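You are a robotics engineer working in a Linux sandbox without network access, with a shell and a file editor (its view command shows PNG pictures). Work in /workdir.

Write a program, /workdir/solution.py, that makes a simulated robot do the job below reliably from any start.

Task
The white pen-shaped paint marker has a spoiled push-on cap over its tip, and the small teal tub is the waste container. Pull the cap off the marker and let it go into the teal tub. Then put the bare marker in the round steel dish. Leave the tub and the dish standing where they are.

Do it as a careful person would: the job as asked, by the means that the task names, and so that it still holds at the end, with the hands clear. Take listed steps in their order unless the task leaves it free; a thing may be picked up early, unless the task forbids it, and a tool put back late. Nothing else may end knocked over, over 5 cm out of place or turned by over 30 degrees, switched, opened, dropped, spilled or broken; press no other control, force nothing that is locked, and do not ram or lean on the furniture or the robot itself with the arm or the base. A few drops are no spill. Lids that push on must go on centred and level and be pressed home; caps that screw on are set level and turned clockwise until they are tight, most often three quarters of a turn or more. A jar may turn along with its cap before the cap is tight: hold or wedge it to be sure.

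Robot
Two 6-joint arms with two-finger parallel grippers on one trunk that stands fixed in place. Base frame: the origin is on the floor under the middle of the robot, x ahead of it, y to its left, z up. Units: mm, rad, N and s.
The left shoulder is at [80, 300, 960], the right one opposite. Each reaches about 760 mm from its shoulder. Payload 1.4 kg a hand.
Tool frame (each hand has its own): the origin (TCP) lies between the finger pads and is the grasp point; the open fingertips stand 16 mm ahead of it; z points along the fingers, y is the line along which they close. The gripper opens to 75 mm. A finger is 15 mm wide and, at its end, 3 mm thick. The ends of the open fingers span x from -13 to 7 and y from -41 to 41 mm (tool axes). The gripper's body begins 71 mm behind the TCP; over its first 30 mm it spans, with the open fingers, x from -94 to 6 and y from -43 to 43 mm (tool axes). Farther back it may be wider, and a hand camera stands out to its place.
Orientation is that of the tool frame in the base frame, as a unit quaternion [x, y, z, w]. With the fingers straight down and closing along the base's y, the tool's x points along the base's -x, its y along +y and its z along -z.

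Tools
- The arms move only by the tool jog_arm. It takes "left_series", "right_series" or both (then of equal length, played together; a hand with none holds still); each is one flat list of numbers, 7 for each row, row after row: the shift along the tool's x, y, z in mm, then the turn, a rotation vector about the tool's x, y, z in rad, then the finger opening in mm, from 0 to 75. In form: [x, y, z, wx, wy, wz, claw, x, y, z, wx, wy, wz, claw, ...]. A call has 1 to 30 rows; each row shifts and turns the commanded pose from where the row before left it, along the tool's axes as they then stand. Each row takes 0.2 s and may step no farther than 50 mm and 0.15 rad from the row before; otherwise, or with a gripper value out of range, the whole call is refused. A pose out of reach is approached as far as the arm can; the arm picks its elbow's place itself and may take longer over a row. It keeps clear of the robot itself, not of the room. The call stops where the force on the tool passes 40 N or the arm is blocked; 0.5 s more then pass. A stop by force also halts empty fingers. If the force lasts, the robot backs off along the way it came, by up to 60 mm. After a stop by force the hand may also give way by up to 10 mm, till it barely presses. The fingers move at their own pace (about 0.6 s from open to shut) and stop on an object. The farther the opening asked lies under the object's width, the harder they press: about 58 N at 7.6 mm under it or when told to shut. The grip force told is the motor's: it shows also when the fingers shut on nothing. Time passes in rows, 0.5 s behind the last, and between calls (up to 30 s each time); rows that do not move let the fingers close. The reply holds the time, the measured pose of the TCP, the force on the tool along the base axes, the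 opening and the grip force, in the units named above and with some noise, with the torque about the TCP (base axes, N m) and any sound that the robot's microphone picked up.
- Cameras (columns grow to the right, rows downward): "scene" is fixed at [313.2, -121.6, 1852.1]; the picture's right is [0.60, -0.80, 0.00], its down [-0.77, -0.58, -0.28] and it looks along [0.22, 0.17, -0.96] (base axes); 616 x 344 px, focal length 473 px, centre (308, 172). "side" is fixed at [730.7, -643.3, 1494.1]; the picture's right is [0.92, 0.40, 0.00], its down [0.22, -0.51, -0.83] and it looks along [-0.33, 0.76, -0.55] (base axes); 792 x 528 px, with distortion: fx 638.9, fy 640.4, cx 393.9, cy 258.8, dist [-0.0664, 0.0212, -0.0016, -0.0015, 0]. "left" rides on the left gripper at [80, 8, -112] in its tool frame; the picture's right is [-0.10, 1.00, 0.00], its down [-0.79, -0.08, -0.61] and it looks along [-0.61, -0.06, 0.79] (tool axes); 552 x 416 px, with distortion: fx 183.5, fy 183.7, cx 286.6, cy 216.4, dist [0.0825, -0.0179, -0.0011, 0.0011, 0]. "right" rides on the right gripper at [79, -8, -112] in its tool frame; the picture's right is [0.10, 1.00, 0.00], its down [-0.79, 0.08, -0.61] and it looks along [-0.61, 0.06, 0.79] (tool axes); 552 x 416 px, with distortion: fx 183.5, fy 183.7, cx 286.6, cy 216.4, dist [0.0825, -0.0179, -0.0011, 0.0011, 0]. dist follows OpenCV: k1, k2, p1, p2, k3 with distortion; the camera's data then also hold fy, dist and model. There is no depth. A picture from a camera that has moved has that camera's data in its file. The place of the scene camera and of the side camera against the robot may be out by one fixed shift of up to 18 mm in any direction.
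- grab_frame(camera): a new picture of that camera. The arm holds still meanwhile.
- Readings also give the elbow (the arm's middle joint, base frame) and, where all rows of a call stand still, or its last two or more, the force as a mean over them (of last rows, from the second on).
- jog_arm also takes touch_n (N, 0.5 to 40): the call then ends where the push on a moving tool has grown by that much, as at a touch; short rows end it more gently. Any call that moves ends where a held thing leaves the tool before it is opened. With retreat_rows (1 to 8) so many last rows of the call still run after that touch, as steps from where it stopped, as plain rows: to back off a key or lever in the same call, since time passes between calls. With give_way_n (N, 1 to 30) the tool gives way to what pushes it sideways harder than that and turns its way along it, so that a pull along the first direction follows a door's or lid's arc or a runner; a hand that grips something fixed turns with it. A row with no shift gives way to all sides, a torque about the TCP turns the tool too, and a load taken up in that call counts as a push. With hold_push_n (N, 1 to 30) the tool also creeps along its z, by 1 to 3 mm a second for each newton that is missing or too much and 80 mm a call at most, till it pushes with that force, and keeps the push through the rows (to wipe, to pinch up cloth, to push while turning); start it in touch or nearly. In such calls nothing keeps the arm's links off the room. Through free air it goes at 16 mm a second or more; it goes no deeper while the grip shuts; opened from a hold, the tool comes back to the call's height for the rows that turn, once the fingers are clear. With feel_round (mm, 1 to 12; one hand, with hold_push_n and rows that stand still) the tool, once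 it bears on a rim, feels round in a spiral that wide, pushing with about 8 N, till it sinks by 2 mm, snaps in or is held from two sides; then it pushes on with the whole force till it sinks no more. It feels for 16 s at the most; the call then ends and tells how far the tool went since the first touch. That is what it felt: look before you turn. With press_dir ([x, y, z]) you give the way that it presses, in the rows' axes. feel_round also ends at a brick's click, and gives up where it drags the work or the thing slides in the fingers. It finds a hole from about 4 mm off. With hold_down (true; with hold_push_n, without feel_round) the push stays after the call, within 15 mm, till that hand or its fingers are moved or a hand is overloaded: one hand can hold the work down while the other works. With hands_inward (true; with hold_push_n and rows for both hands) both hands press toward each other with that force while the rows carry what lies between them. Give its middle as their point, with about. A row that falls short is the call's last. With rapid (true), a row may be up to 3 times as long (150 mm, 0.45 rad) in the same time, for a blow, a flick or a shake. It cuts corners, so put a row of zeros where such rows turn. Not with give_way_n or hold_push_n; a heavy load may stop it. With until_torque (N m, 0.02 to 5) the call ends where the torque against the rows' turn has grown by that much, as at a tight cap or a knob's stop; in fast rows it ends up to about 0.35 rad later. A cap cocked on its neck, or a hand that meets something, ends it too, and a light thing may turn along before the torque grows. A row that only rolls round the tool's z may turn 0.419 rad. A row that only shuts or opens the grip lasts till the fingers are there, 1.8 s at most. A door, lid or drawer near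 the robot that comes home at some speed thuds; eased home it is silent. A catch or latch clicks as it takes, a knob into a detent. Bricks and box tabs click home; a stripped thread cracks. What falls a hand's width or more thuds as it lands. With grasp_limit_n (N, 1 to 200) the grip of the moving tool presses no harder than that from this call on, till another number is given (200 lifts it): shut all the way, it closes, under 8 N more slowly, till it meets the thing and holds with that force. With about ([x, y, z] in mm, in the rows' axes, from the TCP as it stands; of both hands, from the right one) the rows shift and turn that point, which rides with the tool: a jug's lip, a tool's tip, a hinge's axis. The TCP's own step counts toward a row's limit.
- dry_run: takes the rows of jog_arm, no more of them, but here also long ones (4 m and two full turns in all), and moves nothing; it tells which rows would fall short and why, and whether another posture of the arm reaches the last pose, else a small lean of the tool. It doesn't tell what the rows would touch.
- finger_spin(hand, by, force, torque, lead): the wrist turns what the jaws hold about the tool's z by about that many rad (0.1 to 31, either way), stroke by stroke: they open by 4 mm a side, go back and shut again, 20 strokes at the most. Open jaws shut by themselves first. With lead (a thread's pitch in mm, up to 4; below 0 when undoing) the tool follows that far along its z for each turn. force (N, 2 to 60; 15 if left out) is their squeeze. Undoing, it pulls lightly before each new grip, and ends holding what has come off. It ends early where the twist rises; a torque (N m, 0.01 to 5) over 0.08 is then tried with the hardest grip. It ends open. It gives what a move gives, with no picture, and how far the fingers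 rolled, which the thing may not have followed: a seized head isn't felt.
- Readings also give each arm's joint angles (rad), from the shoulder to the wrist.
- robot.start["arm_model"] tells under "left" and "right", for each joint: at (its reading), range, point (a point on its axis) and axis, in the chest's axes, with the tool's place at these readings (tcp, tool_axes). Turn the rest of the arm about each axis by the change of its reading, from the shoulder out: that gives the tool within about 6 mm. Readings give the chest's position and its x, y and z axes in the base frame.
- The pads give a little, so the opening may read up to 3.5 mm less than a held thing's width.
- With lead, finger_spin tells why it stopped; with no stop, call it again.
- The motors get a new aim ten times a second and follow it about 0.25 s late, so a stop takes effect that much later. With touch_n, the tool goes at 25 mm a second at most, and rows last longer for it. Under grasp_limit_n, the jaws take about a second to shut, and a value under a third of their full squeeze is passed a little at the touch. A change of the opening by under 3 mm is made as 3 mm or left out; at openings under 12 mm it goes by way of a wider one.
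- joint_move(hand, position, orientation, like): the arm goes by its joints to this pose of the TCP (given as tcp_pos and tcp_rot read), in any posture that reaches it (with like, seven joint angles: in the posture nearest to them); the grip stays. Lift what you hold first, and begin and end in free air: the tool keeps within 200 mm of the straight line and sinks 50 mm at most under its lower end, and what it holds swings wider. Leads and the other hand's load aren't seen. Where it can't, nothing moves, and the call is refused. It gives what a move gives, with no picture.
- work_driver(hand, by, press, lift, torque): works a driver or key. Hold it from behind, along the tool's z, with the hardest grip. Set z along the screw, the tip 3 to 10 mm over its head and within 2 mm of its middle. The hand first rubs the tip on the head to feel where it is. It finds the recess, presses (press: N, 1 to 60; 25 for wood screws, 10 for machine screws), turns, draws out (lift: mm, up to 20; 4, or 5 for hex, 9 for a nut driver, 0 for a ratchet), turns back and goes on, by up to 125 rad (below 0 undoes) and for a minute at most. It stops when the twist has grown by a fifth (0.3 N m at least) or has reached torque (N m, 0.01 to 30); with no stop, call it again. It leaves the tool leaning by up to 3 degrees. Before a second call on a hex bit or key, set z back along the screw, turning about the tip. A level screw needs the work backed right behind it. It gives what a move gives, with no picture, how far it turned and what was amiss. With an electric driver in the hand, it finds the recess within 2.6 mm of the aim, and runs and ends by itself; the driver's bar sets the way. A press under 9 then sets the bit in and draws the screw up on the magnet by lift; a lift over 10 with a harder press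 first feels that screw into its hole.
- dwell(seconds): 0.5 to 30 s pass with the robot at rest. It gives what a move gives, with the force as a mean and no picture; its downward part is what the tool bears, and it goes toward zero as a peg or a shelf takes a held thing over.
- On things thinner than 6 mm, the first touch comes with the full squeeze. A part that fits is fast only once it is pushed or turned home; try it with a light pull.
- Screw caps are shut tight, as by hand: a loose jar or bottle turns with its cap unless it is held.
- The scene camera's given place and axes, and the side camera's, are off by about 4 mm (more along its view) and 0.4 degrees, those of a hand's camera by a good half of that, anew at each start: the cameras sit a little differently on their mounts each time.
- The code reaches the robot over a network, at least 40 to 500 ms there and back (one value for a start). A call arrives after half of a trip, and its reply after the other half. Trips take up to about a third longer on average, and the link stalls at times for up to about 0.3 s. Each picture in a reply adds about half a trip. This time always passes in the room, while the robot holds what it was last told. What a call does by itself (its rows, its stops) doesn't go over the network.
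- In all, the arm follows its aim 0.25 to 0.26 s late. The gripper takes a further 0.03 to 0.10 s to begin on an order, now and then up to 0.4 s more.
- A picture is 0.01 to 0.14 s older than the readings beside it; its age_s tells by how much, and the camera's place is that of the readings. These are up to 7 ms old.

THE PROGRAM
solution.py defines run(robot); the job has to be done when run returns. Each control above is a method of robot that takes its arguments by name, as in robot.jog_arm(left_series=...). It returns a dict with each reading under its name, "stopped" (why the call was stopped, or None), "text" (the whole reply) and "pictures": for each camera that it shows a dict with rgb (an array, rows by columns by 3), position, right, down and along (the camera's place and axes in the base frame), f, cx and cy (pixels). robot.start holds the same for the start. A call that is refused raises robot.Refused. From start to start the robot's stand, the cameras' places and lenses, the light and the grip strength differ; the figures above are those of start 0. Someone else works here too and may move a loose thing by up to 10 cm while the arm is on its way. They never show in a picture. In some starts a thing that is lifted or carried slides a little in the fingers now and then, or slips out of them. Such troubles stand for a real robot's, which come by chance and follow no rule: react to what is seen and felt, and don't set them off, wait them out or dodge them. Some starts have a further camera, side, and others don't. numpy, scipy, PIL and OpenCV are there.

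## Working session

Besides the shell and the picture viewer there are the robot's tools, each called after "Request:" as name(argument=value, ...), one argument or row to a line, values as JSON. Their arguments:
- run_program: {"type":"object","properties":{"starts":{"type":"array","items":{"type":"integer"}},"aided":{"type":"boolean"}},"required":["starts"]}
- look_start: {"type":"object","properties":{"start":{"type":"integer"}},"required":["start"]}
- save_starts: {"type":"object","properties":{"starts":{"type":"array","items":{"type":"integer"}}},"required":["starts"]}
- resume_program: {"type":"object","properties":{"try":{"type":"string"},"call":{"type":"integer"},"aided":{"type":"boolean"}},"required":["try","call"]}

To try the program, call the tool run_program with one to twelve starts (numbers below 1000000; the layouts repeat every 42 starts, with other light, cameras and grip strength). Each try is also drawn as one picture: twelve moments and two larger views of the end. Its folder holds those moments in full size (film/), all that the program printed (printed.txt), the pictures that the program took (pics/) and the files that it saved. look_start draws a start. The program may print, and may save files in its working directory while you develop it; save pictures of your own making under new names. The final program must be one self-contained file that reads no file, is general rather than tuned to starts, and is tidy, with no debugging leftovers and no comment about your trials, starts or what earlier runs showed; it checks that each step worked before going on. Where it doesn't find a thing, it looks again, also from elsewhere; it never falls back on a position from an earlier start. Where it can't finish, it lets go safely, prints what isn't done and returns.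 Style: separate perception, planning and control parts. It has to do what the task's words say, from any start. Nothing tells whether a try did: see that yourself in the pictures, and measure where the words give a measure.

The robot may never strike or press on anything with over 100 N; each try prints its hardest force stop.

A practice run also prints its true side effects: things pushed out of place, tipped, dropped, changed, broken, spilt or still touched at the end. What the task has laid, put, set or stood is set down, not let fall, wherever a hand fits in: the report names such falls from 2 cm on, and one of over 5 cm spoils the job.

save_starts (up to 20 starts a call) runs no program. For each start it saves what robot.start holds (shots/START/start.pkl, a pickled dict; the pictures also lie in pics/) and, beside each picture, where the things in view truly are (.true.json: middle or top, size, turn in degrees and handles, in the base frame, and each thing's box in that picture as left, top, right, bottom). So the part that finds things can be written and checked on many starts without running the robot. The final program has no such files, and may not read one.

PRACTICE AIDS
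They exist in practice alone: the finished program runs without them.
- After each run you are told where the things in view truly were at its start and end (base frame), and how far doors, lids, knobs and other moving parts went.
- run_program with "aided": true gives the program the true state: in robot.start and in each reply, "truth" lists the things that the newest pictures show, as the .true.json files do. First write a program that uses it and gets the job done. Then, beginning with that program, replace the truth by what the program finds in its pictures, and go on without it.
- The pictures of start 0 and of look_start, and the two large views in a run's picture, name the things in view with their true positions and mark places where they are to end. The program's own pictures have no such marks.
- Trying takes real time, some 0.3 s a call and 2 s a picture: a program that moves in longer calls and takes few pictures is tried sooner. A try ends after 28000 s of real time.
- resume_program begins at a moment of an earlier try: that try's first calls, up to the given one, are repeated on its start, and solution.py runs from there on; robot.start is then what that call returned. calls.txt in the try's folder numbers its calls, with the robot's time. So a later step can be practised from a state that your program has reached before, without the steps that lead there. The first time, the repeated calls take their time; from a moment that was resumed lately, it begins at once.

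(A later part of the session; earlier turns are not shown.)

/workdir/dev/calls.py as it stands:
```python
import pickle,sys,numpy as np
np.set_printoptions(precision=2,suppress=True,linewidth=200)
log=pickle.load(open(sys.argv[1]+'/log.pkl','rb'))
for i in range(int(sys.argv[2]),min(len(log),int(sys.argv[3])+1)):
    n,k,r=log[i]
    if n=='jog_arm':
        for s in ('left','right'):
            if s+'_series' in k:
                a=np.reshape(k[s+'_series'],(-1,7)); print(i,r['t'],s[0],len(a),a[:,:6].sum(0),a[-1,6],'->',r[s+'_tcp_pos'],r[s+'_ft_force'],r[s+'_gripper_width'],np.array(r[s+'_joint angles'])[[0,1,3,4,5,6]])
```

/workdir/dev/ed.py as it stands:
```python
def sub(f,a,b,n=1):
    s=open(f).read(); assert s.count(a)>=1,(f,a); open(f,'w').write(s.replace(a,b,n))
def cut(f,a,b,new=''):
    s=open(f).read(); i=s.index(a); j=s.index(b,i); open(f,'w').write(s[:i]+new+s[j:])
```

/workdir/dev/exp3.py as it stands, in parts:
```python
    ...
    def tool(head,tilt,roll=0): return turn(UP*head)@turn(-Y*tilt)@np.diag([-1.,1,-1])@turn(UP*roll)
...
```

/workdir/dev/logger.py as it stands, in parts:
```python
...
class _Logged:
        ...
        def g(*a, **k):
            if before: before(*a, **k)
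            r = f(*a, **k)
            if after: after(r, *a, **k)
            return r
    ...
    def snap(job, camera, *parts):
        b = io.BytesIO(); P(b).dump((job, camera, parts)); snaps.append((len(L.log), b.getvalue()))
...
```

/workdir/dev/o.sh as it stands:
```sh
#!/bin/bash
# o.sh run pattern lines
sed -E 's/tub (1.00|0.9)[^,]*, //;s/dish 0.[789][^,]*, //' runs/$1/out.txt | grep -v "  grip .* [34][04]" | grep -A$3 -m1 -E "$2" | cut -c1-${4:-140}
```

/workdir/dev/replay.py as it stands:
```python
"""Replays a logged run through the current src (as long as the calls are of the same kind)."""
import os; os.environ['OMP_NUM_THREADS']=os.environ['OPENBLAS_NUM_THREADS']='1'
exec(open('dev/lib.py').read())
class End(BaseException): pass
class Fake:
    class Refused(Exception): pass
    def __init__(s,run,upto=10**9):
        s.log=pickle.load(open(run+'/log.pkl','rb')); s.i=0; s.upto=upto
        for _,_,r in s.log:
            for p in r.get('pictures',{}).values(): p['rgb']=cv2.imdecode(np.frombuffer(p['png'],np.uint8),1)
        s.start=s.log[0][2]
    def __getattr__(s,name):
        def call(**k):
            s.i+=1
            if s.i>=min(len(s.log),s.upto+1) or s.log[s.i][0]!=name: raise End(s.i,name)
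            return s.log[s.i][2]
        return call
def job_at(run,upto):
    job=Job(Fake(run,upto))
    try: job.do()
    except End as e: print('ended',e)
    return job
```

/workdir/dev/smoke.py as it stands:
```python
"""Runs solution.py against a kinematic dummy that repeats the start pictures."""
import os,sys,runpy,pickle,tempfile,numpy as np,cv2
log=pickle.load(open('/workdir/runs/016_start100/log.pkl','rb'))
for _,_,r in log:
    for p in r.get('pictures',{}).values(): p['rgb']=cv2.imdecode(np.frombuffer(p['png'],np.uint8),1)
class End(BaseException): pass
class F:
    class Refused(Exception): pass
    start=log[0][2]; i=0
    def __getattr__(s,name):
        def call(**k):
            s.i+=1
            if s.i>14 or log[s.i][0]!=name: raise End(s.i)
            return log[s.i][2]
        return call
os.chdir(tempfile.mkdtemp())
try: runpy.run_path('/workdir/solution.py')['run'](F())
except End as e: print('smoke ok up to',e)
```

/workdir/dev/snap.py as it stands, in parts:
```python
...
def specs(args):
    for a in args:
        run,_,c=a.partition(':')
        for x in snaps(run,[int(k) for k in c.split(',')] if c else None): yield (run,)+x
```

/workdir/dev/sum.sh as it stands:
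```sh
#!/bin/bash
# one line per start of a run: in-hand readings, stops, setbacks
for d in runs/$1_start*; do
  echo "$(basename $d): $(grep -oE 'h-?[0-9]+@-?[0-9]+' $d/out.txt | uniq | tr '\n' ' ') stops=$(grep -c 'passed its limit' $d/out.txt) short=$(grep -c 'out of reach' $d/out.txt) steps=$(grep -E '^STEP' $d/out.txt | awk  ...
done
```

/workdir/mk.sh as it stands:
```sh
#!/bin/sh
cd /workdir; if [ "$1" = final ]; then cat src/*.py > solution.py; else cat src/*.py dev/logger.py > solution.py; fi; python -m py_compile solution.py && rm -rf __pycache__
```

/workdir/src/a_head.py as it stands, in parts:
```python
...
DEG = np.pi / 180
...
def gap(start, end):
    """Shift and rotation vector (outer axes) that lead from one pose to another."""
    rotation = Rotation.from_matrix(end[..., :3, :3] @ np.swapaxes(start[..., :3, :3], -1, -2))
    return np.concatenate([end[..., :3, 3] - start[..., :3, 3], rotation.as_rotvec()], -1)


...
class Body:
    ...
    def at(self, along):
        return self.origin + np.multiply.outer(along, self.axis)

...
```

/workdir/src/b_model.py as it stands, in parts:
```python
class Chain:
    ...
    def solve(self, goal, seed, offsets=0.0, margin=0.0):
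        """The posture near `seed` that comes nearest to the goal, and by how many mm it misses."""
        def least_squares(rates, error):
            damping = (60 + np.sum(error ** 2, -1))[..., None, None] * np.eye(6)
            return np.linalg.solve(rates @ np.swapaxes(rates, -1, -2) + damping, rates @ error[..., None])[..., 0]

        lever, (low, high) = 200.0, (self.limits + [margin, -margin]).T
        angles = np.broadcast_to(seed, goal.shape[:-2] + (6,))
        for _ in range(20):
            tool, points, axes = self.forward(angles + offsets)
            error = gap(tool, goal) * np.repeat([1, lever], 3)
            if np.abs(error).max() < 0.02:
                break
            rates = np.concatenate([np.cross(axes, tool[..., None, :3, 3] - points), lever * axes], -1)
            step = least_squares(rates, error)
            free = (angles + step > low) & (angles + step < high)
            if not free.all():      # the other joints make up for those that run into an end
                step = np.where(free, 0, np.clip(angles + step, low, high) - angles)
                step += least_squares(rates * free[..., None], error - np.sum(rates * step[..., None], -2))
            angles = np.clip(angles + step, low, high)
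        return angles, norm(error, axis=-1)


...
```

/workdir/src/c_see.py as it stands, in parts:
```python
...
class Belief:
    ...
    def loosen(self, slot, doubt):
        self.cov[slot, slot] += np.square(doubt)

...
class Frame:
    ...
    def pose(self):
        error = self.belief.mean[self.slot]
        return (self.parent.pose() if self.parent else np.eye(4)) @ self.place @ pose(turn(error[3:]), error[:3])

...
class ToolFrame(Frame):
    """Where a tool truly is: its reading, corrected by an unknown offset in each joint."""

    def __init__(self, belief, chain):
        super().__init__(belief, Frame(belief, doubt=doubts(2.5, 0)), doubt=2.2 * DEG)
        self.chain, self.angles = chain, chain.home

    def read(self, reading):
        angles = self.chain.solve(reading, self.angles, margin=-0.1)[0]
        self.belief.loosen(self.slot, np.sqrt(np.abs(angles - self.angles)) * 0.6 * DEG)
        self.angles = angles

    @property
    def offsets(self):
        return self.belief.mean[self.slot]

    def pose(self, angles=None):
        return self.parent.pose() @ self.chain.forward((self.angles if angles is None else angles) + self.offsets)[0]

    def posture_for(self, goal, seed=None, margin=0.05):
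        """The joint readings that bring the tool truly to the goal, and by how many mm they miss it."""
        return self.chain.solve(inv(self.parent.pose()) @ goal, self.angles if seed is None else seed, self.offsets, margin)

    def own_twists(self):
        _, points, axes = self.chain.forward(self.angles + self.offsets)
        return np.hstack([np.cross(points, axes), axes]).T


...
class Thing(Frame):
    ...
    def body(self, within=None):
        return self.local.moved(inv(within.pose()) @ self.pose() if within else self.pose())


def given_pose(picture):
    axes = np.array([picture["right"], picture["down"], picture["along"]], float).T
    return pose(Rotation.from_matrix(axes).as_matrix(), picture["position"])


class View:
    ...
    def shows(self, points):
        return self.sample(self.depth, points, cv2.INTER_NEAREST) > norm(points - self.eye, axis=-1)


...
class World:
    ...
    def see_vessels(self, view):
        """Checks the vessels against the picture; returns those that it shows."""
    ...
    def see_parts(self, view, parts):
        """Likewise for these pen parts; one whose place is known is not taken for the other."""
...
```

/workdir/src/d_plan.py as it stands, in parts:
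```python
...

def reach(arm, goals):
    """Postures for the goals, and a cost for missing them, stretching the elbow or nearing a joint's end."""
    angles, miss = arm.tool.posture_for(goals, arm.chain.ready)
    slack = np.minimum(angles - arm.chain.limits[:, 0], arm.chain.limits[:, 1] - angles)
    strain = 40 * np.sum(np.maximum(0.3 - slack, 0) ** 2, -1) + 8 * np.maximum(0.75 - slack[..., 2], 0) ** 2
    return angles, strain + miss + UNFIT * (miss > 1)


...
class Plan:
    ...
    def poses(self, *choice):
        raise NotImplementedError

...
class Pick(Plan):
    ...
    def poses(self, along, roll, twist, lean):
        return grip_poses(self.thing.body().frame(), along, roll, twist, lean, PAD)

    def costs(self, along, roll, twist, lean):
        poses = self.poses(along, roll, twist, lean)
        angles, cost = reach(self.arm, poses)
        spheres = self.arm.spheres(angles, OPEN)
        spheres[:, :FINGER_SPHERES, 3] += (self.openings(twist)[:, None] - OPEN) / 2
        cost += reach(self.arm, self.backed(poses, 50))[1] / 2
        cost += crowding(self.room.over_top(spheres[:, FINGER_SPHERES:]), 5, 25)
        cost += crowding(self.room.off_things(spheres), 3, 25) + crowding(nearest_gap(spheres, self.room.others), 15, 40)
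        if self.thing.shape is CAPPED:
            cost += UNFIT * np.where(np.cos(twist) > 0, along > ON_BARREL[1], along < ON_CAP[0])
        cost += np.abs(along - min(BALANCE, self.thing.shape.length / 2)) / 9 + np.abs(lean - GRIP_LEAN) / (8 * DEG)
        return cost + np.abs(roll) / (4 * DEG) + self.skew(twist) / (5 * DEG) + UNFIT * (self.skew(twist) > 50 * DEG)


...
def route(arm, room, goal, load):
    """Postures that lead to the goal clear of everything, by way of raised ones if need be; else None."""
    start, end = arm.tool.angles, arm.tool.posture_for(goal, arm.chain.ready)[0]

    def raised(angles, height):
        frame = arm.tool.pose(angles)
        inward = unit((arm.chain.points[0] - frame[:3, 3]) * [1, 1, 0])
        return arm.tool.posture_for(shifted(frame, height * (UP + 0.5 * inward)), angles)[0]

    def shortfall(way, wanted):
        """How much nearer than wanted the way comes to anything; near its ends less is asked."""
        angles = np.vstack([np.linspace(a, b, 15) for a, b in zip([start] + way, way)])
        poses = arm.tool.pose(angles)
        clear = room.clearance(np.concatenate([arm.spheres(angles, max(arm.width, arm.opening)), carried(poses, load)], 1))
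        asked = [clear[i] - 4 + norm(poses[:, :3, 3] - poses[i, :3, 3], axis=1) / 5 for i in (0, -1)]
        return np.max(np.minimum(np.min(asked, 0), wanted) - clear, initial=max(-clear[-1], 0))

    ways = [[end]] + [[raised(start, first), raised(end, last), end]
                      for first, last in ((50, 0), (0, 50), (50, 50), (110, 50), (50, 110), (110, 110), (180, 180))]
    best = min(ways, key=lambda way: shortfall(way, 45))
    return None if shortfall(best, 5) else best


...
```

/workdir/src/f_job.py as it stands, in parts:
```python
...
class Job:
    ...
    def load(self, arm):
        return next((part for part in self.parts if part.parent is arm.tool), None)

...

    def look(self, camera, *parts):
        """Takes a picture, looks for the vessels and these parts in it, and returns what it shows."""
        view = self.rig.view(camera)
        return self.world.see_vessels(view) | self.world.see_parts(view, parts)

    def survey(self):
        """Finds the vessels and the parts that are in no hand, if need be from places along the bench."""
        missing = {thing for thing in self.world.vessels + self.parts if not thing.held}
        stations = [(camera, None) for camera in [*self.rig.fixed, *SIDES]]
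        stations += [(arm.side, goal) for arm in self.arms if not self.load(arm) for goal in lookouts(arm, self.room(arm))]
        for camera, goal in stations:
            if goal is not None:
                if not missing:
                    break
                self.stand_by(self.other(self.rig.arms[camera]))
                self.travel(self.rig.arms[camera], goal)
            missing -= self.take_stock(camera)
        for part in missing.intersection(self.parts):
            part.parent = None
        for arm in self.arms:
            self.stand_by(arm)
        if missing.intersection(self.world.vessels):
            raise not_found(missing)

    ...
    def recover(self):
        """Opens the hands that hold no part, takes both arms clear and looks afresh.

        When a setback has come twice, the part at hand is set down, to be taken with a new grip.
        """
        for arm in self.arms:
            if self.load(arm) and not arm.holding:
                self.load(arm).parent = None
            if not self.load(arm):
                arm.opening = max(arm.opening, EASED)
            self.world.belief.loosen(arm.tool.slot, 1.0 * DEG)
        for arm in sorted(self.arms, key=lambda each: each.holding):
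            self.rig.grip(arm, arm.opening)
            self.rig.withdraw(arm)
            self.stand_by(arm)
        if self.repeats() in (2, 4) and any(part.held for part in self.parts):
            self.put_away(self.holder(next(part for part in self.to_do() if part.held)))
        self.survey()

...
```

```bash
cd /workdir && python - <<'E'
exec(open('dev/ed.py').read())
sub('src/b_model.py','(self.limits + [margin, -margin]).T','(self.limits + np.multiply.outer(margin, [1, -1])).T')
f='src/d_plan.py'
sub(f,'''    start, end = arm.tool.angles, arm.tool.posture_for(goal, arm.chain.ready)[0]
''','''    margin = [0.05, 0.05, 0.25, 0.05, 0.05, 0.05]       # with its elbow stretched, the arm misreads pose and force
    start, end = arm.tool.angles, arm.tool.posture_for(goal, arm.chain.ready, margin)[0]
''')
sub(f,'0.5 * inward)), angles)[0]','0.5 * inward)), angles, margin)[0]')
f='src/f_job.py'
cut(f,'    def look(self, camera','    def survey(','''    def look(self, camera, *parts):
        """Takes a picture, looks for the vessels and these parts in it, and returns what it shows."""
        for _ in range(2):
            view = self.rig.view(camera)
            seen = self.world.see_vessels(view) | self.world.see_parts(view, parts)
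            if seen or camera in self.rig.fixed:
                break
            self.rig.arms[camera].tool.distrust()
        return seen

''')
sub(f,'            self.world.belief.loosen(arm.tool.slot, 1.0 * DEG)\n','            arm.tool.distrust()\n')
sub('src/c_see.py','''    @property
    def offsets(self):''','''    def distrust(self):
        """Allows for the offsets being farther from what is believed than was thought."""
        self.belief.loosen(self.slot, 1.2 * DEG)

    @property
    def offsets(self):''')
E
cat > dev/t1.py <<'E'
exec(open('dev/snap.py').read())
np.set_printoptions(precision=2,suppress=True,linewidth=200)
for run,i,job,cam,parts,p,T in specs(['023_start139:13,17']):
    arm=job.rig.arms['right']; b=job.world.belief
    seen=job.look(cam,*parts)
    print(i,[t.shape.name for t in seen],'off',np.degrees(arm.tool.offsets).round(1),'pose',arm.pose()[:3,3].round(), 'top %.0f'%job.world.top,job.world.tub.body().origin.round(),job.marker.body().at(55))
import glob
n=0;E=[]
for r in glob.glob('runs/02[013]_start*'):
    for l in open(r+'/out.txt'):
        if l.split()[1:2] in (['ri:'],['le:']):
            n+=1; f=[x for x in l.split(':')[1].split('[')[0].split(',') if '/' in x]
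            if all('!' in x for x in f): E.append(r[5:]+l[:70].rstrip())
print(n,len(E)); print('\n'.join(E[:14]))
E
python dev/t1.py
```

```text
13 ['capped marker', 'teal tub'] off [-0.4 -2.3  3.2 -2.1 -1.4  0.9] pose [ 655. -203.  967.] top 901 [ 724. -100.  901.] [ 718.93 -202.4   909.86]
17 ['teal tub', 'capped marker'] off [-0.4 -2.   3.  -2.8 -1.3  0.6] pose [ 673. -203.  931.] top 900 [ 724. -100.  900.] [ 719.42 -202.57  908.84]
820 4
023_start139 13 ri: tub 0.11/1.0/0!, tub 0.31/1.0/2!, dish 0.38/0.3/8!, mk* 0.28/1
023_start139 17 ri: tub 0.10/0.9/1!, tub 0.25/0.9/0!, mk* 0.20/1.0/0! [ 712. -203.
023_start139 101 ri: tub 0.28/0.7/4!, tub 0.56/0.5/1!, bare* 0.47/0.3/4! [665.  61
023_start137 80 ri: tub 1.00/0.3/1!
```

```bash
cd /workdir && ./mk.sh && python dev/smoke.py
```

```text
smoke ok up to 15
```

Request:
run_program(
  starts=[423,428,433,448,450,465,470,475,422,427,432,441],
)

```text
start 423: the program ran to its end; ended at 154 s after 85 calls; force stops 0; side effects: none; picture: runs/024_start423/film.png
truly, at the start (base frame, mm): paint marker middle [715.0, -203.0, 909.0], turned -88.0 degrees; steel parts dish middle [660.0, 60.0, 921.0], turned -90.0 degrees; red screwdriver middle [690.0, -350.0, 906.0], turned -90.0 degrees; teal wash tub middle [720.0, -100.0, 935.0], turned -90.0 degrees; marker cap middle [767.0, -201.0, 909.0], turned -88.0 degrees
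truly, at the end (base frame, mm): paint marker middle [662.0, 61.0, 923.0], turned -60.0 degrees; steel parts dish middle [660.0, 60.0, 921.0], turned -90.0 degrees; red screwdriver middle [690.0, -350.0, 906.0], turned -90.0 degrees; teal wash tub middle [719.0, -98.0, 935.0], turned -90.0 degrees; marker cap middle [714.0, -99.0, 913.0], turned -134.0 degrees
truly, parts that move: counting scale tare button slides from 0 (shut) to 2 (open) mm: -0 at the start, -0 to -0 on the way, -0 at the end
Done: the cap is in the tub and the marker in the dish.

start 428: the program ran to its end; ended at 176 s after 93 calls; force stops 0; side effects: none; picture: runs/024_start428/film.png
truly, at the start (base frame, mm): paint marker middle [715.0, -203.0, 909.0], turned -88.0 degrees; steel parts dish middle [660.0, 60.0, 921.0], turned -90.0 degrees; red screwdriver middle [690.0, -350.0, 906.0], turned -90.0 degrees; teal wash tub middle [720.0, -100.0, 935.0], turned -90.0 degrees; marker cap middle [767.0, -201.0, 909.0], turned -88.0 degrees
truly, at the end (base frame, mm): paint marker middle [664.0, 63.0, 923.0], turned -59.0 degrees; steel parts dish middle [660.0, 60.0, 921.0], turned -90.0 degrees; red screwdriver middle [690.0, -350.0, 906.0], turned -90.0 degrees; teal wash tub middle [719.0, -100.0, 935.0], turned -90.0 degrees; marker cap middle [727.0, -116.0, 913.0], turned 9.0 degrees
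truly, parts that move: counting scale tare button slides from 0 (shut) to 2 (open) mm: -0 at the start, -0 to -0 on the way, -0 at the end
Done: the cap is in the tub and the marker in the dish.

start 433: the program ran to its end; ended at 170 s after 88 calls; force stops 0; side effects: none; picture: runs/024_start433/film.png
truly, at the start (base frame, mm): paint marker middle [715.0, -203.0, 909.0], turned -88.0 degrees; steel parts dish middle [660.0, 60.0, 921.0], turned -90.0 degrees; red screwdriver middle [690.0, -350.0, 906.0], turned -90.0 degrees; teal wash tub middle [720.0, -100.0, 935.0], turned -90.0 degrees; marker cap middle [767.0, -201.0, 909.0], turned -88.0 degrees
truly, at the end (base frame, mm): paint marker middle [662.0, 59.0, 923.0], turned -54.0 degrees; steel parts dish middle [660.0, 60.0, 921.0], turned -90.0 degrees; red screwdriver middle [690.0, -350.0, 906.0], turned -90.0 degrees; marker cap middle [715.0, -117.0, 913.0], turned 120.0 degrees; teal wash tub middle [718.0, -101.0, 935.0], turned -89.0 degrees
truly, parts that move: counting scale tare button slides from 0 (shut) to 2 (open) mm: -0 at the start, -0 to -0 on the way, -0 at the end
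Done: the cap is in the tub and the marker in the dish.

start 448: the program ran to its end; ended at 145 s after 88 calls; force stops 0; side effects: none; picture: runs/024_start448/film.png
truly, at the start (base frame, mm): paint marker middle [715.0, -203.0, 909.0], turned -88.0 degrees; steel parts dish middle [660.0, 60.0, 921.0], turned -90.0 degrees; red screwdriver middle [690.0, -350.0, 906.0], turned -90.0 degrees; teal wash tub middle [720.0, -100.0, 935.0], turned -90.0 degrees; marker cap middle [767.0, -201.0, 909.0], turned -88.0 degrees
truly, at the end (base frame, mm): paint marker middle [664.0, 63.0, 923.0], turned -62.0 degrees; steel parts dish middle [660.0, 60.0, 921.0], turned -90.0 degrees; red screwdriver middle [690.0, -350.0, 906.0], turned -90.0 degrees; marker cap middle [706.0, -90.0, 913.0], turned -137.0 degrees; teal wash tub middle [720.0, -100.0, 935.0], turned -90.0 degrees
truly, parts that move: counting scale tare button slides from 0 (shut) to 2 (open) mm: -0 at the start, -0 to -0 on the way, -0 at the end
Done: the cap is in the tub and the marker in the dish.

start 450: the program ran to its end; ended at 183 s after 98 calls; force stops 0; side effects: none; picture: runs/024_start450/film.png
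truly, at the start (base frame, mm): paint marker middle [715.0, -203.0, 909.0], turned -88.0 degrees; steel parts dish middle [660.0, 60.0, 921.0], turned -90.0 degrees; red screwdriver middle [690.0, -350.0, 906.0], turned -90.0 degrees; teal wash tub middle [720.0, -100.0, 935.0], turned -90.0 degrees; marker cap middle [767.0, -201.0, 909.0], turned -88.0 degrees
truly, at the end (base frame, mm): paint marker middle [660.0, 57.0, 923.0], turned -55.0 degrees; steel parts dish middle [660.0, 60.0, 921.0], turned -90.0 degrees; red screwdriver middle [690.0, -350.0, 906.0], turned -90.0 degrees; teal wash tub middle [720.0, -100.0, 935.0], turned -90.0 degrees; marker cap middle [708.0, -87.0, 913.0], turned -24.0 degrees
truly, parts that move: counting scale tare button slides from 0 (shut) to 2 (open) mm: -0 at the start, -0 to -0 on the way, -0 at the end
Setback: the capped marker has moved. | Done: the cap is in the tub and the marker in the dish.

start 465: the program ran to its end; ended at 143 s after 83 calls; force stops 0; side effects: none; picture: runs/024_start465/film.png
truly, at the start (base frame, mm): paint marker middle [715.0, -203.0, 909.0], turned -88.0 degrees; steel parts dish middle [660.0, 60.0, 921.0], turned -90.0 degrees; red screwdriver middle [690.0, -350.0, 906.0], turned -90.0 degrees; teal wash tub middle [720.0, -100.0, 935.0], turned -90.0 degrees; marker cap middle [767.0, -201.0, 909.0], turned -88.0 degrees
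truly, at the end (base frame, mm): paint marker middle [661.0, 63.0, 923.0], turned -50.0 degrees; steel parts dish middle [660.0, 60.0, 921.0], turned -90.0 degrees; red screwdriver middle [690.0, -350.0, 906.0], turned -90.0 degrees; teal wash tub middle [720.0, -100.0, 935.0], turned -90.0 degrees; marker cap middle [712.0, -84.0, 913.0], turned 16.0 degrees
truly, parts that move: counting scale tare button slides from 0 (shut) to 2 (open) mm: -0 at the start, -0 to -0 on the way, -0 at the end
Done: the cap is in the tub and the marker in the dish.

start 470: the program ran to its end; ended at 180 s after 96 calls; force stops 0; side effects: none; picture: runs/024_start470/film.png
truly, at the start (base frame, mm): paint marker middle [715.0, -203.0, 909.0], turned -88.0 degrees; steel parts dish middle [660.0, 60.0, 921.0], turned -90.0 degrees; red screwdriver middle [690.0, -350.0, 906.0], turned -90.0 degrees; teal wash tub middle [720.0, -100.0, 935.0], turned -90.0 degrees; marker cap middle [767.0, -201.0, 909.0], turned -88.0 degrees
truly, at the end (base frame, mm): paint marker middle [660.0, 63.0, 923.0], turned -59.0 degrees; steel parts dish middle [660.0, 60.0, 921.0], turned -90.0 degrees; red screwdriver middle [690.0, -350.0, 906.0], turned -90.0 degrees; teal wash tub middle [720.0, -99.0, 935.0], turned -90.0 degrees; marker cap middle [715.0, -85.0, 913.0], turned 35.0 degrees
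truly, parts that move: counting scale tare button slides from 0 (shut) to 2 (open) mm: -0 at the start, -0 to -0 on the way, -0 at the end
Done: the cap is in the tub and the marker in the dish.

start 475: the program ran to its end; ended at 230 s after 154 calls; force stops 0; side effects: none; picture: runs/024_start475/film.png
truly, at the start (base frame, mm): paint marker middle [715.0, -203.0, 909.0], turned -88.0 degrees; steel parts dish middle [660.0, 60.0, 921.0], turned -90.0 degrees; red screwdriver middle [690.0, -350.0, 906.0], turned -90.0 degrees; teal wash tub middle [720.0, -100.0, 935.0], turned -90.0 degrees; marker cap middle [767.0, -201.0, 909.0], turned -88.0 degrees
truly, at the end (base frame, mm): paint marker middle [661.0, 66.0, 923.0], turned -86.0 degrees; steel parts dish middle [658.0, 61.0, 921.0], turned -87.0 degrees; red screwdriver middle [690.0, -350.0, 906.0], turned -90.0 degrees; marker cap middle [702.0, -103.0, 913.0], turned -126.0 degrees; teal wash tub middle [719.0, -99.0, 935.0], turned -90.0 degrees
truly, parts that move: counting scale tare button slides from 0 (shut) to 2 (open) mm: -0 at the start, -0 to -0 on the way, -0 at the end
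Setback: the right hand can't get to its goal. | Setback: the right hand has no hold. | Setback: the right hand has no hold. | Done: the cap is in the tub and the marker in the dish.

start 422: the program ran to its end; ended at 184 s after 93 calls; force stops 0; side effects: none; picture: runs/024_start422/film.png
truly, at the start (base frame, mm): paint marker middle [665.0, -253.0, 909.0], turned -88.0 degrees; steel parts dish middle [610.0, 10.0, 921.0], turned -90.0 degrees; red screwdriver middle [640.0, -400.0, 906.0], turned -90.0 degrees; teal wash tub middle [670.0, -150.0, 935.0], turned -90.0 degrees; marker cap middle [717.0, -251.0, 909.0], turned -88.0 degrees
truly, at the end (base frame, mm): paint marker middle [612.0, 13.0, 923.0], turned -63.0 degrees; steel parts dish middle [610.0, 10.0, 921.0], turned -90.0 degrees; red screwdriver middle [640.0, -400.0, 906.0], turned -90.0 degrees; teal wash tub middle [670.0, -150.0, 935.0], turned -90.0 degrees; marker cap middle [669.0, -136.0, 913.0], turned -149.0 degrees
truly, parts that move: counting scale tare button slides from 0 (shut) to 2 (open) mm: -0 at the start, -0 to -0 on the way, -0 at the end
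Done: the cap is in the tub and the marker in the dish.

start 427: the program ran to its end; ended at 193 s after 97 calls; force stops 0; side effects: none; picture: runs/024_start427/film.png
truly, at the start (base frame, mm): paint marker middle [665.0, -253.0, 909.0], turned -88.0 degrees; steel parts dish middle [610.0, 10.0, 921.0], turned -90.0 degrees; red screwdriver middle [640.0, -400.0, 906.0], turned -90.0 degrees; teal wash tub middle [670.0, -150.0, 935.0], turned -90.0 degrees; marker cap middle [717.0, -251.0, 909.0], turned -88.0 degrees
truly, at the end (base frame, mm): paint marker middle [613.0, 12.0, 923.0], turned -54.0 degrees; steel parts dish middle [610.0, 10.0, 921.0], turned -90.0 degrees; red screwdriver middle [640.0, -400.0, 906.0], turned -90.0 degrees; teal wash tub middle [670.0, -150.0, 935.0], turned -90.0 degrees; marker cap middle [673.0, -126.0, 925.0], turned -66.0 degrees
truly, parts that move: counting scale tare button slides from 0 (shut) to 2 (open) mm: -0 at the start, -0 to -0 on the way, -0 at the end
Done: the cap is in the tub and the marker in the dish.

start 432: the program ran to its end; ended at 189 s after 99 calls; force stops 0; side effects: none; picture: runs/024_start432/film.png
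truly, at the start (base frame, mm): paint marker middle [665.0, -253.0, 909.0], turned -88.0 degrees; steel parts dish middle [610.0, 10.0, 921.0], turned -90.0 degrees; red screwdriver middle [640.0, -400.0, 906.0], turned -90.0 degrees; teal wash tub middle [670.0, -150.0, 935.0], turned -90.0 degrees; marker cap middle [717.0, -251.0, 909.0], turned -88.0 degrees
truly, at the end (base frame, mm): paint marker middle [610.0, 13.0, 923.0], turned -60.0 degrees; steel parts dish middle [610.0, 10.0, 921.0], turned -90.0 degrees; red screwdriver middle [640.0, -400.0, 906.0], turned -90.0 degrees; teal wash tub middle [670.0, -150.0, 935.0], turned -90.0 degrees; marker cap middle [660.0, -137.0, 913.0], turned -139.0 degrees
truly, parts that move: counting scale tare button slides from 0 (shut) to 2 (open) mm: -0 at the start, -0 to -0 on the way, -0 at the end
Done: the cap is in the tub and the marker in the dish.

start 441: the program ran to its end; ended at 143 s after 86 calls; force stops 0; side effects: none; picture: runs/024_start441/film.png
truly, at the start (base frame, mm): paint marker middle [665.0, -253.0, 909.0], turned -88.0 degrees; steel parts dish middle [610.0, 10.0, 921.0], turned -90.0 degrees; red screwdriver middle [640.0, -400.0, 906.0], turned -90.0 degrees; teal wash tub middle [670.0, -150.0, 935.0], turned -90.0 degrees; marker cap middle [717.0, -251.0, 909.0], turned -88.0 degrees
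truly, at the end (base frame, mm): paint marker middle [610.0, 10.0, 923.0], turned -60.0 degrees; steel parts dish middle [610.0, 10.0, 921.0], turned -90.0 degrees; red screwdriver middle [640.0, -400.0, 906.0], turned -90.0 degrees; marker cap middle [666.0, -171.0, 913.0], turned -77.0 degrees; teal wash tub middle [670.0, -150.0, 935.0], turned -90.0 degrees
truly, parts that move: counting scale tare button slides from 0 (shut) to 2 (open) mm: -0 at the start, -0 to -0 on the way, -0 at the end
Done: the cap is in the tub and the marker in the dish.
```

```bash
cd /workdir && dev/sum.sh 024 | cut -c5-; dev/o.sh 024_start450 "STEP pick" 10;echo; dev/o.sh 024_start475 "STEP pick" 200 130 | grep -v -E "PLAN (Wait|Pick left)|white area|(sc|si|le):" | head -70
```

```text
start422: h45@57 h44@55 h44@54 h44@55 h47@56  stops=0 short=0 steps=rpublpp
start423: h46@37 h47@37 h47@36 h47@37  stops=0 short=0 steps=rpublpp
start427: h46@55 h46@56 h44@53 h42@52 h41@52 h45@53  stops=0 short=0 steps=rpublpp
start428: h47@40 h48@40 h48@38 h45@38  stops=0 short=0 steps=rpublpp
start432: h43@54 h43@53 h42@53 h42@54 h48@54  stops=0 short=0 steps=rpublpp
start433: h47@29 h48@30 h47@28 h47@27 h47@29  stops=0 short=0 steps=rpublpp
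start441: h44@50 h45@51 h46@50 h45@48 h46@48 h53@50  stops=0 short=0 steps=rpublpp
start448: h47@35 h47@34 h47@33 h48@34  stops=0 short=0 steps=rpublpp
start450: h48@34 h58@31 h82@27 h82@26 h85@27 h85@26 h86@27  stops=0 short=0 steps=rpurublpp
start465: h47@42 h47@39 h49@41  stops=0 short=0 steps=rpublpp
start470: h47@32 h47@30 h47@31  stops=0 short=0 steps=rpublpp
start475: h45@52 h45@49 h44@48 h44@49 h45@52  stops=0 short=0 steps=rprprprpublpp
STEP pick call 8 t 8.8
PLAN Pick left 325.4 16 -0.52 0.40 0.45
PLAN Pick right 4.0 29 -0.01 -0.01 0.81
 10 sc: mk 0.93/1.0/1 [ 709. -207.  911.]
 11 ri: mk* 0.93/1.0/3 [ 709. -205.  912.]
 13 ri: dish 0.64/0.3/0, mk* 1.00/1.0/2 [ 710. -204.  911.]
 15 ri: mk* 1.00/1.0/5 [ 711. -202.  910.]
 18 ri: mk* 1.00/1.0/1 [ 711. -202.  910.]
  grip right 0 16.3 [ 682. -203.  914.]
 24 ri: mk 0.92/0.6/3 [ 680. -207.  961.]h48@34
STEP uncap call 24 t 32.2

STEP pick call 8 t 9.2
PLAN Pick right 3.7 32 0.02 0.00 0.79
 11 ri: mk* 0.95/1.0/2 [ 720. -202.  911.]
 13 ri: dish 0.58/0.4/0, mk* 0.99/1.0/2 [ 721. -201.  911.]
 17 ri: mk* 0.94/1.0/5 [ 726. -200.  908.]
 22 ri: tub 0.93/0.8/27 [ 729. -200.  904.]
Setback: the right hand can't get to its goal.
STEP recover call 24 t 31.4
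 32 ri: dish 0.73/1.0/1 [ 729. -200.  904.]
STEP pick call 32 t 40.4
PLAN Pick right 5.6 24 -0.00 0.00 0.81
 35 ri: mk* 0.91/1.0/2 [ 728. -200.  904.]
 37 ri: mk* 1.00/1.0/2 [ 728. -200.  905.]
 39 ri: mk* 1.00/1.0/3 [ 728. -200.  906.]
 44 ri: tub 0.96/0.7/9 [ 728. -200.  905.]
  grip right 0 16.3 [ 695. -201.  908.]
  TEXT 49 ['stopped in row 8 (right hand): the held thing left the tool; the commanded pose is now the']
Setback: the right hand has no hold.
STEP recover call 49 t 64.3
 56 ri: dish 0.71/1.0/0 [ 699. -197.  905.]
STEP pick call 56 t 71.0
PLAN Pick right 2.8 49 0.01 0.00 0.79
 59 ri: mk* 0.92/1.0/1 [ 699. -197.  905.]
 61 ri: mk* 0.96/1.0/2 [ 698. -197.  906.]
 63 ri: mk* 1.00/1.0/4 [ 698. -197.  906.]
 65 ri: mk* 0.99/1.0/12 [ 698. -196.  907.]
  grip right 0 16.7 [ 690. -201.  910.]
  TEXT 69 ['stopped in row 8 (right hand): the held thing left the tool; the commanded pose is now the']
Setback: the right hand has no hold.
STEP recover call 69 t 93.3
 76 ri: dish 0.73/1.0/0 [ 664. -201.  907.]
STEP pick call 76 t 100.1
PLAN Pick right 0.9 49 0.03 -0.00 0.77
 79 ri: mk* 0.89/1.0/2 [ 664. -201.  907.]
 81 ri: mk* 0.96/1.0/2 [ 664. -201.  907.]
 83 ri: mk* 1.00/1.0/2 [ 664. -201.  907.]
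 85 ri: mk* 1.00/1.0/7 [ 664. -200.  907.]
  grip right 0 16.3 [ 653. -203.  910.]
 90 ri: mk 0.94/0.7/1 [ 635. -207.  965.]h45@52
STEP uncap call 90 t 120.2
PLAN Meet left 7.1 634 -151 992 1.69 0.17 -0.75 -0.46 -0.60
 95 ri: mk 0.88/0.8/0 [ 638. -197.  994.]h45@52
  grip left 0 16.9 [ 625. -142. 1001.]
  TEXT 105 ['heard: pop']
STEP bin_cap call 107 t 159.0
PLAN Drop left 14.6 -13 5 138 -0.45 1.57 -0.08 -1.67
  TEXT 117 ['heard: thud']
 124 ri: tub 1.00/1.0/1
STEP lay_marker call 124 t 186.9
 125 ri: bare 0.93/0.7/2 [ 638. -221.  982.]h45@52
PLAN Lay right 10.3 0.04 0.18 0.47 -1.48 -2.48
 131 ri: dish 0.89/0.9/1
 134 ri: dish 0.83/1.0/1
 137 ri: tub 1.00/1.0/1
 147 ri: bare* 0.80/0.6/1 [667.  70. 921.]
 154 ri: dish 0.64/1.0/0 [668.  71. 921.]
STEP put_away call 154 t 228.9
STEP put_away call 154 t 228.9
Done: the cap is in the tub and the marker in the dish.
```

```bash
cd /workdir && cat > dev/offs.py <<'E'
exec(open('dev/snap.py').read())
np.set_printoptions(precision=2,suppress=True,linewidth=200)
for run,i,job,cam,parts,p,T in specs(sys.argv[1:]):
    if cam not in job.rig.arms: continue
    arm=job.rig.arms[cam]; b=job.world.belief
    job.rig.view(cam); P0=arm.pose(); seen=job.look(cam,*parts)
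    rd=given_pose(p)@inv(arm.camera.place); g=gap(rd,arm.pose())
    print(i,'ang',arm.tool.angles,'off',np.degrees(arm.tool.offsets).round(1),'true-read',g[:3].round(),np.degrees(g[3:]).round(1),'jump',(arm.pose()-P0)[:3,3].round(), 'top %.0f'%job.world.top,job.world.tub.body().origin[:2].round())
E
python dev/offs.py 024_start475:11,13,17,22,35,37,39,44; python dev/calls.py runs/024_start475 9 24
```

```text
11 ang [0.18 0.83 0.59 0.96 1.66 0.09] off [-0.5 -0.3 -0.6 -1.6 -1.3  0.6] true-read [ 4. -0.  9.] [ 1.8 -2.2  0. ] jump [  7.   2. -13.] top 902 [725. -99.]
13 ang [0.18 0.89 0.61 0.87 1.67 0.09] off [-0.4 -0.1 -0.5 -2.  -1.3  0.7] true-read [6. 1. 8.] [ 1.8 -2.4  0.1] jump [ 1.  2. -1.] top 902 [726. -97.]
17 ang [0.18 1.02 0.52 0.85 1.68 0.09] off [-0.5  1.  -1.  -2.5 -1.4  0.5] true-read [8. 1. 2.] [ 1.8 -2.3  0.2] jump [ 2. -0. -6.] top 899 [732. -97.]
22 ang [0.17 1.08 0.52 0.78 1.67 0.09] off [-0.2  1.7  0.3 -2.8 -1.4  0.5] true-read [  5.   3. -13.] [ 1.5 -0.6  0.4] jump [ -3.   2. -15.] top 895 [734. -96.]
35 ang [0.18 0.82 0.54 1.01 1.69 0.08] off [-0.6  1.3 -0.5 -3.7 -1.5  0.5] true-read [13.  1.  1.] [ 1.9 -2.7  0.2] jump [ 1. -4. -0.] top 895 [734. -97.]
37 ang [0.18 0.88 0.63 0.87 1.69 0.08] off [-0.5  1.5 -1.2 -3.4 -1.5  0.5] true-read [13.  1.  1.] [ 2.  -2.9  0.2] jump [1. 0. 1.] top 896 [733. -96.]
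39 ang [0.19 0.91 0.74 0.74 1.71 0.09] off [-0.5  1.7 -2.  -3.  -1.4  0.5] true-read [13.  2.  2.] [ 2.  -3.   0.2] jump [1. 1. 2.] top 897 [733. -96.]
44 ang [0.18 0.99 0.75 0.67 1.7  0.09] off [-0.3  1.7 -1.6 -3.2 -1.4  0.5] true-read [12.  3.  0.] [ 1.9 -2.9  0.3] jump [-1.  2. -2.] top 896 [733. -96.]
9 18.4 r 19 [-186.75  103.96  173.18   -0.02   -0.24   -0.03] 44.147089058020484 -> [634.0, -210.0, 1031.2] [-1.7, -1.3, 1.2] 44.1 [0.17 0.82 0.6  0.95 1.66 0.09]
12 21.3 r 7 [ 9.86  0.97 41.44  0.01 -0.   -0.  ] 44.147089058020484 -> [653.7, -207.0, 1000.2] [-0.3, 0.0, 1.0] 44.1 [0.17 0.89 0.62 0.87 1.67 0.09]
14 23.4 r 5 [18.28  2.56 44.37  0.01  0.03 -0.  ] 44.147089058020484 -> [670.4, -204.4, 946.9] [-13.0, -3.2, -3.7] 44.1 [0.18 1.06 0.49 0.88 1.68 0.09]
15 24.2 r 1 [-6.64  0.26 -6.19 -0.   -0.02  0.  ] 44.147089058020484 -> [671.8, -204.6, 948.0] [-12.7, -2.5, -4.6] 44.1 [0.18 1.03 0.55 0.83 1.68 0.09]
16 25.0 r 1 [-4.83  0.54 -6.25 -0.   -0.    0.  ] 44.147089058020484 -> [672.9, -203.7, 960.2] [-7.7, -1.2, -3.8] 44.1 [0.18 1.01 0.53 0.84 1.68 0.09]
18 26.9 r 4 [14.64  1.06 33.02 -0.    0.01 -0.  ] 44.147089058020484 -> [686.6, -202.2, 933.8] [9.7, 1.9, 1.6] 44.1 [0.17 1.11 0.46 0.81 1.67 0.09]
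19 27.7 r 1 [ 6.   -0.21  4.05  0.    0.02 -0.  ] 44.147089058020484 -> [682.1, -201.7, 918.7] [-12.9, -3.2, -2.5] 44.1 [0.18 1.11 0.5  0.81 1.67 0.09]
20 28.5 r 1 [-7.41 -1.13 -4.09 -0.   -0.02  0.  ] 44.147089058020484 -> [684.1, -202.3, 919.6] [9.2, 0.7, 0.8] 44.1 [0.17 1.16 0.39 0.87 1.67 0.09]
21 29.4 r 1 [-5.09 -0.44 -4.86  0.   -0.02  0.  ] 44.147089058020484 -> [686.8, -202.4, 936.6] [-11.6, -1.9, -2.7] 44.1 [0.17 1.07 0.52 0.78 1.67 0.09]
23 30.6 r 2 [ 0.57 -1.63 15.59  0.   -0.01  0.01] 44.147089058020484 -> [692.4, -202.4, 915.6] [2.9, -0.1, 0.1] 44.1 [0.17 1.18 0.39 0.83 1.67 0.09]
24 31.4 r 1 [-7.71 -1.58 -3.02  0.   -0.02  0.01] 44.147089058020484 -> [702.9, -201.1, 940.9] [-8.7, -1.4, -1.1] 44.1 [0.17 1.13 0.42 0.76 1.67 0.09]
```

```bash
cd /workdir && python dev/plans.py 3 | cut -c1-150; python - <<'E'
exec(open('dev/ed.py').read())
f='src/d_plan.py'
sub(f,'def reach(arm, goals):','def reach(arm, goals, stretch=8):')
sub(f,'+ 8 * np.maximum(0.75 - slack[..., 2], 0) ** 2','+ stretch * np.maximum(0.75 - slack[..., 2], 0) ** 2')
sub(f,'''        poses = self.poses(along, roll, twist, lean)
        angles, cost = reach(self.arm, poses)''','''        poses = self.poses(along, roll, twist, lean)
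        angles, cost = reach(self.arm, poses, stretch=24)     # a stretched arm is poor at fine moves''')
E
python dev/plans.py 3 0 | cut -c1-150
cat > dev/t1.py <<'E'
import pickle,glob,numpy as np
for r in sorted(glob.glob('runs/02[0134]_start*')):
    log=pickle.load(open(r+'/log.pkl','rb')); o=[]; last={'left':44,'right':44}
    for i,(n,k,x) in enumerate(log):
        for s in last:
            if s+'_series' in k:
                w=k[s+'_series'][-1]
                if (w==0)!=(last[s]==0): o.append('%s%s %.2f'%(s[0],'+' if w==0 else '-',x[s+'_joint angles'][3])); xx=x[s+'_tcp_pos'][0]
                last[s]=w
    if len(o)==4 and min(float(a[3:]) for a in o)<0.7: print(r[14:],*o,end=' | ')
E
python dev/t1.py
```

```text
3 [ 723.99 -202.69  908.7 ] {}
   Pick right 4.5 [32.05 -0.01 -0.    0.79] J3 0.75 2.5s 
   Meet left 9.3 [ 636.4  -111.06 1014.78    1.71    0.15   -0.77   -0.38   -0.54] J3 0.92 7.3s 51 36
   Wait right 0.4 [-1.25 -0.08  0.81  0.29  0.8   0.01] J3 1.02 1.1s 
   Drop left 14.5 [ -9.48   4.82 136.64  -0.43   1.61  -0.34  -1.6 ] J3 0.60 4.5s 
   Lay right 6.4 [ 0.57  0.16  0.01 -0.23 -1.03] J3 0.71 1.6s tilt 55 fall 8 rim 9 cam 11
3 [ 723.99 -202.69  908.7 ] {}
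   Pick right 5.2 [23.86  0.01  0.02  0.8 ] J3 0.90 1.8s 
   Meet left 9.1 [ 625.88  -99.93 1004.76    1.62    0.13   -1.43    0.34   -0.54] J3 1.04 5.9s 59 45
   Wait right 0.3 [ 0.7  -0.76  2.22  0.14  0.79 -0.01] J3 1.07 1.2s 
   Drop left 14.6 [ -7.2    7.73 140.08  -0.48   1.61  -0.32  -1.61] J3 0.59 4.8s 
   Lay right 8.4 [0.54 0.14 0.   6.67 1.05] J3 0.68 1.7s tilt 54 fall 7 rim 8 cam 11
0 [ 623.99 -152.69  908.7 ] {}
   Pick right 1.6 [49.87  0.03  0.01  0.77] J3 1.34 1.6s 
   Meet left 7.6 [ 551.93 -101.23 1018.43    1.62    0.3    -0.42   -0.47   -0.65] J3 1.06 7.0s 33 37
   Wait right 0.7 [-0.26 -0.21  1.83  0.33  0.83  0.46] J3 1.59 1.2s 
   Drop left 6.3 [-0.74  0.97 88.04 -0.41  1.11  0.01  0.01] J3 1.07 4.6s 
   Lay right 2.1 [ 0.56  0.08  0.1  -0.27  0.5 ] J3 0.88 1.6s tilt 49 fall 4 rim 21 cam 26
100010 r+ 0.89 l+ 0.91 l- 0.51 r- 0.74 | 2002 r+ 0.74 l+ 0.95 l- 0.59 r- 0.61 | 3003 r+ 0.94 l+ 0.99 l- 0.66 r- 0.86 | 5005 r+ 1.18 l+ 0.89 l- 0.63 r- 1.09 | 60006 r+ 0.74 l+ 0.82 l- 0.49 r- 0.66 | 90009 r+ 0.86 l+ 0.98 l- 0.66 r- 0.75 | 122 r+ 0.99 l+ 0.94 l- 0.58 r- 0.86 | 123 r+ 0.99 l+ 0.90 l- 0.69 r- 0.82 | 129 r+ 0.89 l+ 0.96 l- 0.62 r- 0.76 | 132 r+ 0.94 l+ 0.99 l- 0.83 r- 0.63 | 133 r+ 1.19 l+ 0.97 l- 0.56 r- 1.01 | 134 r+ 0.91 l+ 0.86 l- 0.55 r- 0.80 | 138 r+ 1.32 l+ 0.92 l- 0.69 r- 1.02 | 139 r+ 0.75 l+ 0.96 l- 0.66 r- 0.53 | 422 r+ 1.12 l+ 0.98 l- 0.61 r- 0.92 | 423 r+ 0.88 l+ 0.93 l- 0.61 r- 0.77 | 427 r+ 1.20 l+ 0.87 l- 0.64 r- 0.95 | 428 r+ 0.91 l+ 0.92 l- 0.45 r- 0.69 | 432 r+ 1.27 l+ 1.05 l- 0.69 r- 1.16 | 433 r+ 0.65 l+ 1.02 l- 0.69 r- 0.64 | 448 r+ 0.78 l+ 1.05 l- 0.67 r- 0.67 | 450 r+ 0.88 l+ 0.91 l- 0.50 r- 1.03 | 465 r+ 0.83 l+ 0.94 l- 0.68 r- 0.69 | 470 r+ 0.95 l+ 0.95 l- 0.57 r- 0.79 | 
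```

```bash
cd /workdir && sed -i 's/stretch=24)/stretch=20)/' src/d_plan.py && ./mk.sh final && python dev/smoke.py && python - <<'E'
import ast,re,collections
s=open('solution.py').read(); t=ast.parse(s)
words=collections.Counter(re.findall(r'\w+',re.sub(r'""".*?"""|#[^\n]*','',s,flags=re.S)))
print('once:',[w for w,n in words.items() if n==1 and any(isinstance(x,(ast.FunctionDef,ast.ClassDef)) and x.name==w or isinstance(x,ast.Name) and x.id==w and isinstance(x.ctx,ast.Store) or isinstance(x,ast.Attribute) and x.attr==w and isinstance(x.ctx,ast.Store) or isinstance(x,ast.alias) and x.name==w or isinstance(x,ast.arg) and x.arg==w for x in ast.walk(t))])
print('lines',s.count('\n'),'long',[(i+1,len(l)) for i,l in enumerate(s.splitlines()) if len(l)>120])
E
sed -n '/^def differ/,$p' solution.py | sed -n '1,95p'; sed -n '/    def recover/,$p' solution.py
```

```text
smoke ok up to 15
once: ['__getitem__', 'run']
lines 1536 long [(318, 124), (467, 130), (507, 129), (727, 128), (906, 121), (924, 121), (947, 121), (995, 123), (1013, 129), (1027, 121), (1079, 123), (1229, 128), (1300, 123), (1374, 125), (1532, 121)]
def differ(first, second):
    """Whether a body lies so unlike it did that a plan for it has to be made anew."""
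    return norm(first.origin - second.origin) > 20 or first.axis @ second.axis < np.cos(13 * DEG)


def not_found(things):
    return Setback("not found: " + ", ".join(sorted(thing.shape.name for thing in things)))


class Job:
    MOST_STEPS, MOST_REPEATS = 60, 6

    def __init__(self, robot):
        self.world = World()
        self.rig = Rig(robot, self.world.belief)
        self.arms = list(self.rig.arms.values())
        self.marker, self.cap = self.world.marker, self.world.cap
        self.parts = [self.marker]      # the cap joins it from the pull until it is seen in the tub
        self.cap_binned = False
        self.setbacks = []

    # ---- what is where

    def to_do(self):
        """The parts that are not known to lie where they belong, in the order of the job."""
        marker = self.marker
        in_dish = marker.shape is BARE and marker.parent is self.world.bench and self.world.in_dish(marker.body())
        return [part for part in reversed(self.parts) if part is self.cap or not in_dish]

    def holder(self, thing):
        return next((arm for arm in self.arms if thing.parent is arm.tool), None)

    def load(self, arm):
        return next((part for part in self.parts if part.parent is arm.tool), None)

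    def other(self, arm):
        return self.arms[arm is self.arms[0]]

    def load_spheres(self, arm):
        return self.load(arm).body(arm.tool).spheres() if self.load(arm) else np.zeros((0, 4))

    def room(self, arm):
        other = self.other(arm)
        others = np.vstack([other.spheres(), carried(other.pose(), self.load_spheres(other))])
        vessels = [vessel.body() for vessel in self.world.vessels if vessel.parent]
        return Room(self.world.top, self.world.back or WORK_AREA[0][1] - 130, vessels, others)

    def look(self, camera, *parts):
        """Takes a picture, looks for the vessels and these parts in it, and returns what it shows."""
        for _ in range(2):
            view = self.rig.view(camera)
            seen = self.world.see_vessels(view) | self.world.see_parts(view, parts)
            if seen or camera in self.rig.fixed:
                break
            self.rig.arms[camera].tool.distrust()
        return seen

    def survey(self):
        """Finds the vessels and the parts that are in no hand, if need be from places along the bench."""
        missing = {thing for thing in self.world.vessels + self.parts if not thing.held}
        stations = [(camera, None) for camera in [*self.rig.fixed, *SIDES]]
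        stations += [(arm.side, goal) for arm in self.arms if not self.load(arm) for goal in lookouts(arm, self.room(arm))]
        for camera, goal in stations:
            if goal is not None:
                if not missing:
                    break
                self.stand_by(self.other(self.rig.arms[camera]))
                self.travel(self.rig.arms[camera], goal)
            missing -= self.take_stock(camera)
        for part in missing.intersection(self.parts):
            part.parent = None
        for arm in self.arms:
            self.stand_by(arm)
        if missing.intersection(self.world.vessels):
            raise not_found(missing)

    def take_stock(self, camera):
        """Looks for all that lies about and returns what the picture shows."""
        view = self.rig.view(camera)
        seen = self.world.see_vessels(view)
        if self.cap in self.parts and not self.cap.held and self.world.tub in seen:
            if white_area_in(view, self.world.tub.body()) > 60:
                self.cap_binned = True
                self.parts.remove(self.cap)
                seen.add(self.cap)
        return seen | self.world.see_parts(view, [part for part in self.parts if not part.held])

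    # ---- moving

    def travel(self, arm, goal):
        self.rig.withdraw(arm)
        for _ in range(2):
            postures = route(arm, self.room(arm), goal, self.load_spheres(arm) + [0, 0, 0, 10])
            if postures and self.rig.swing(arm, postures):
                return
    def recover(self):
        """Opens the hands that hold no part, takes both arms clear and looks afresh.

        When a setback has come twice, the part at hand is set down, to be taken with a new grip.
        """
        for arm in self.arms:
            if self.load(arm) and not arm.holding:
                self.load(arm).parent = None
            if not self.load(arm):
                arm.opening = max(arm.opening, EASED)
            arm.tool.distrust()
        for arm in sorted(self.arms, key=lambda each: each.holding):
            self.rig.grip(arm, arm.opening)
            self.rig.withdraw(arm)
            self.stand_by(arm)
        if self.repeats() in (2, 4) and any(part.held for part in self.parts):
            self.put_away(self.holder(next(part for part in self.to_do() if part.held)))
        self.survey()

    def repeats(self):
        """How often the latest setback has come."""
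        return self.setbacks.count(self.setbacks[-1]) if self.setbacks else 0

    def step(self):
        """Does what comes next; a part that is nowhere to be seen does not hold up the other."""
        part = next((part for part in self.to_do() if part.parent), None)
        if part is None:
            raise not_found(self.to_do())
        if part.held:
            {CAPPED: self.uncap, CAP: self.bin_cap, BARE: self.lay_marker}[part.shape]()
        else:
            self.pick(part)

    def put_away(self, arm):
        """Sets down on the bench whatever the hand still holds, and parks it."""
        for _ in range(2):
            with suppress(Setback):
                self.stand_by(arm)
            if not self.load(arm):
                return
            depth = headroom(arm, self.room(arm), self.load_spheres(arm))
            arm.way_out = 70 * UP
            with suppress(Setback):
                self.rig.settle(arm, shifted(arm.pose(), -depth * UP))
            with suppress(Setback):
                self.release(arm, self.load(arm))

    def do(self):
        action = self.recover
        for _ in range(self.MOST_STEPS):
            try:
                action()
                action = self.step
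                if not self.to_do():
                    break
            except Setback as reason:
                print(f"Setback: {reason}.")
                action = self.recover
                self.setbacks.append(str(reason))
                if self.repeats() >= self.MOST_REPEATS:
                    break
        for arm in self.arms:
            self.put_away(arm)
        undone = ["the cap is still on the marker"] * (self.marker.shape is CAPPED)
        undone += ["the cap was not seen in the tub"] * (not self.cap_binned)
        undone += ["the marker was not seen in the dish"] * (self.marker in self.to_do())
        print(f"Not done: {'; '.join(undone)}." if undone else "Done: the cap is in the tub and the marker in the dish.")


def run(robot):
    Job(robot).do()
```

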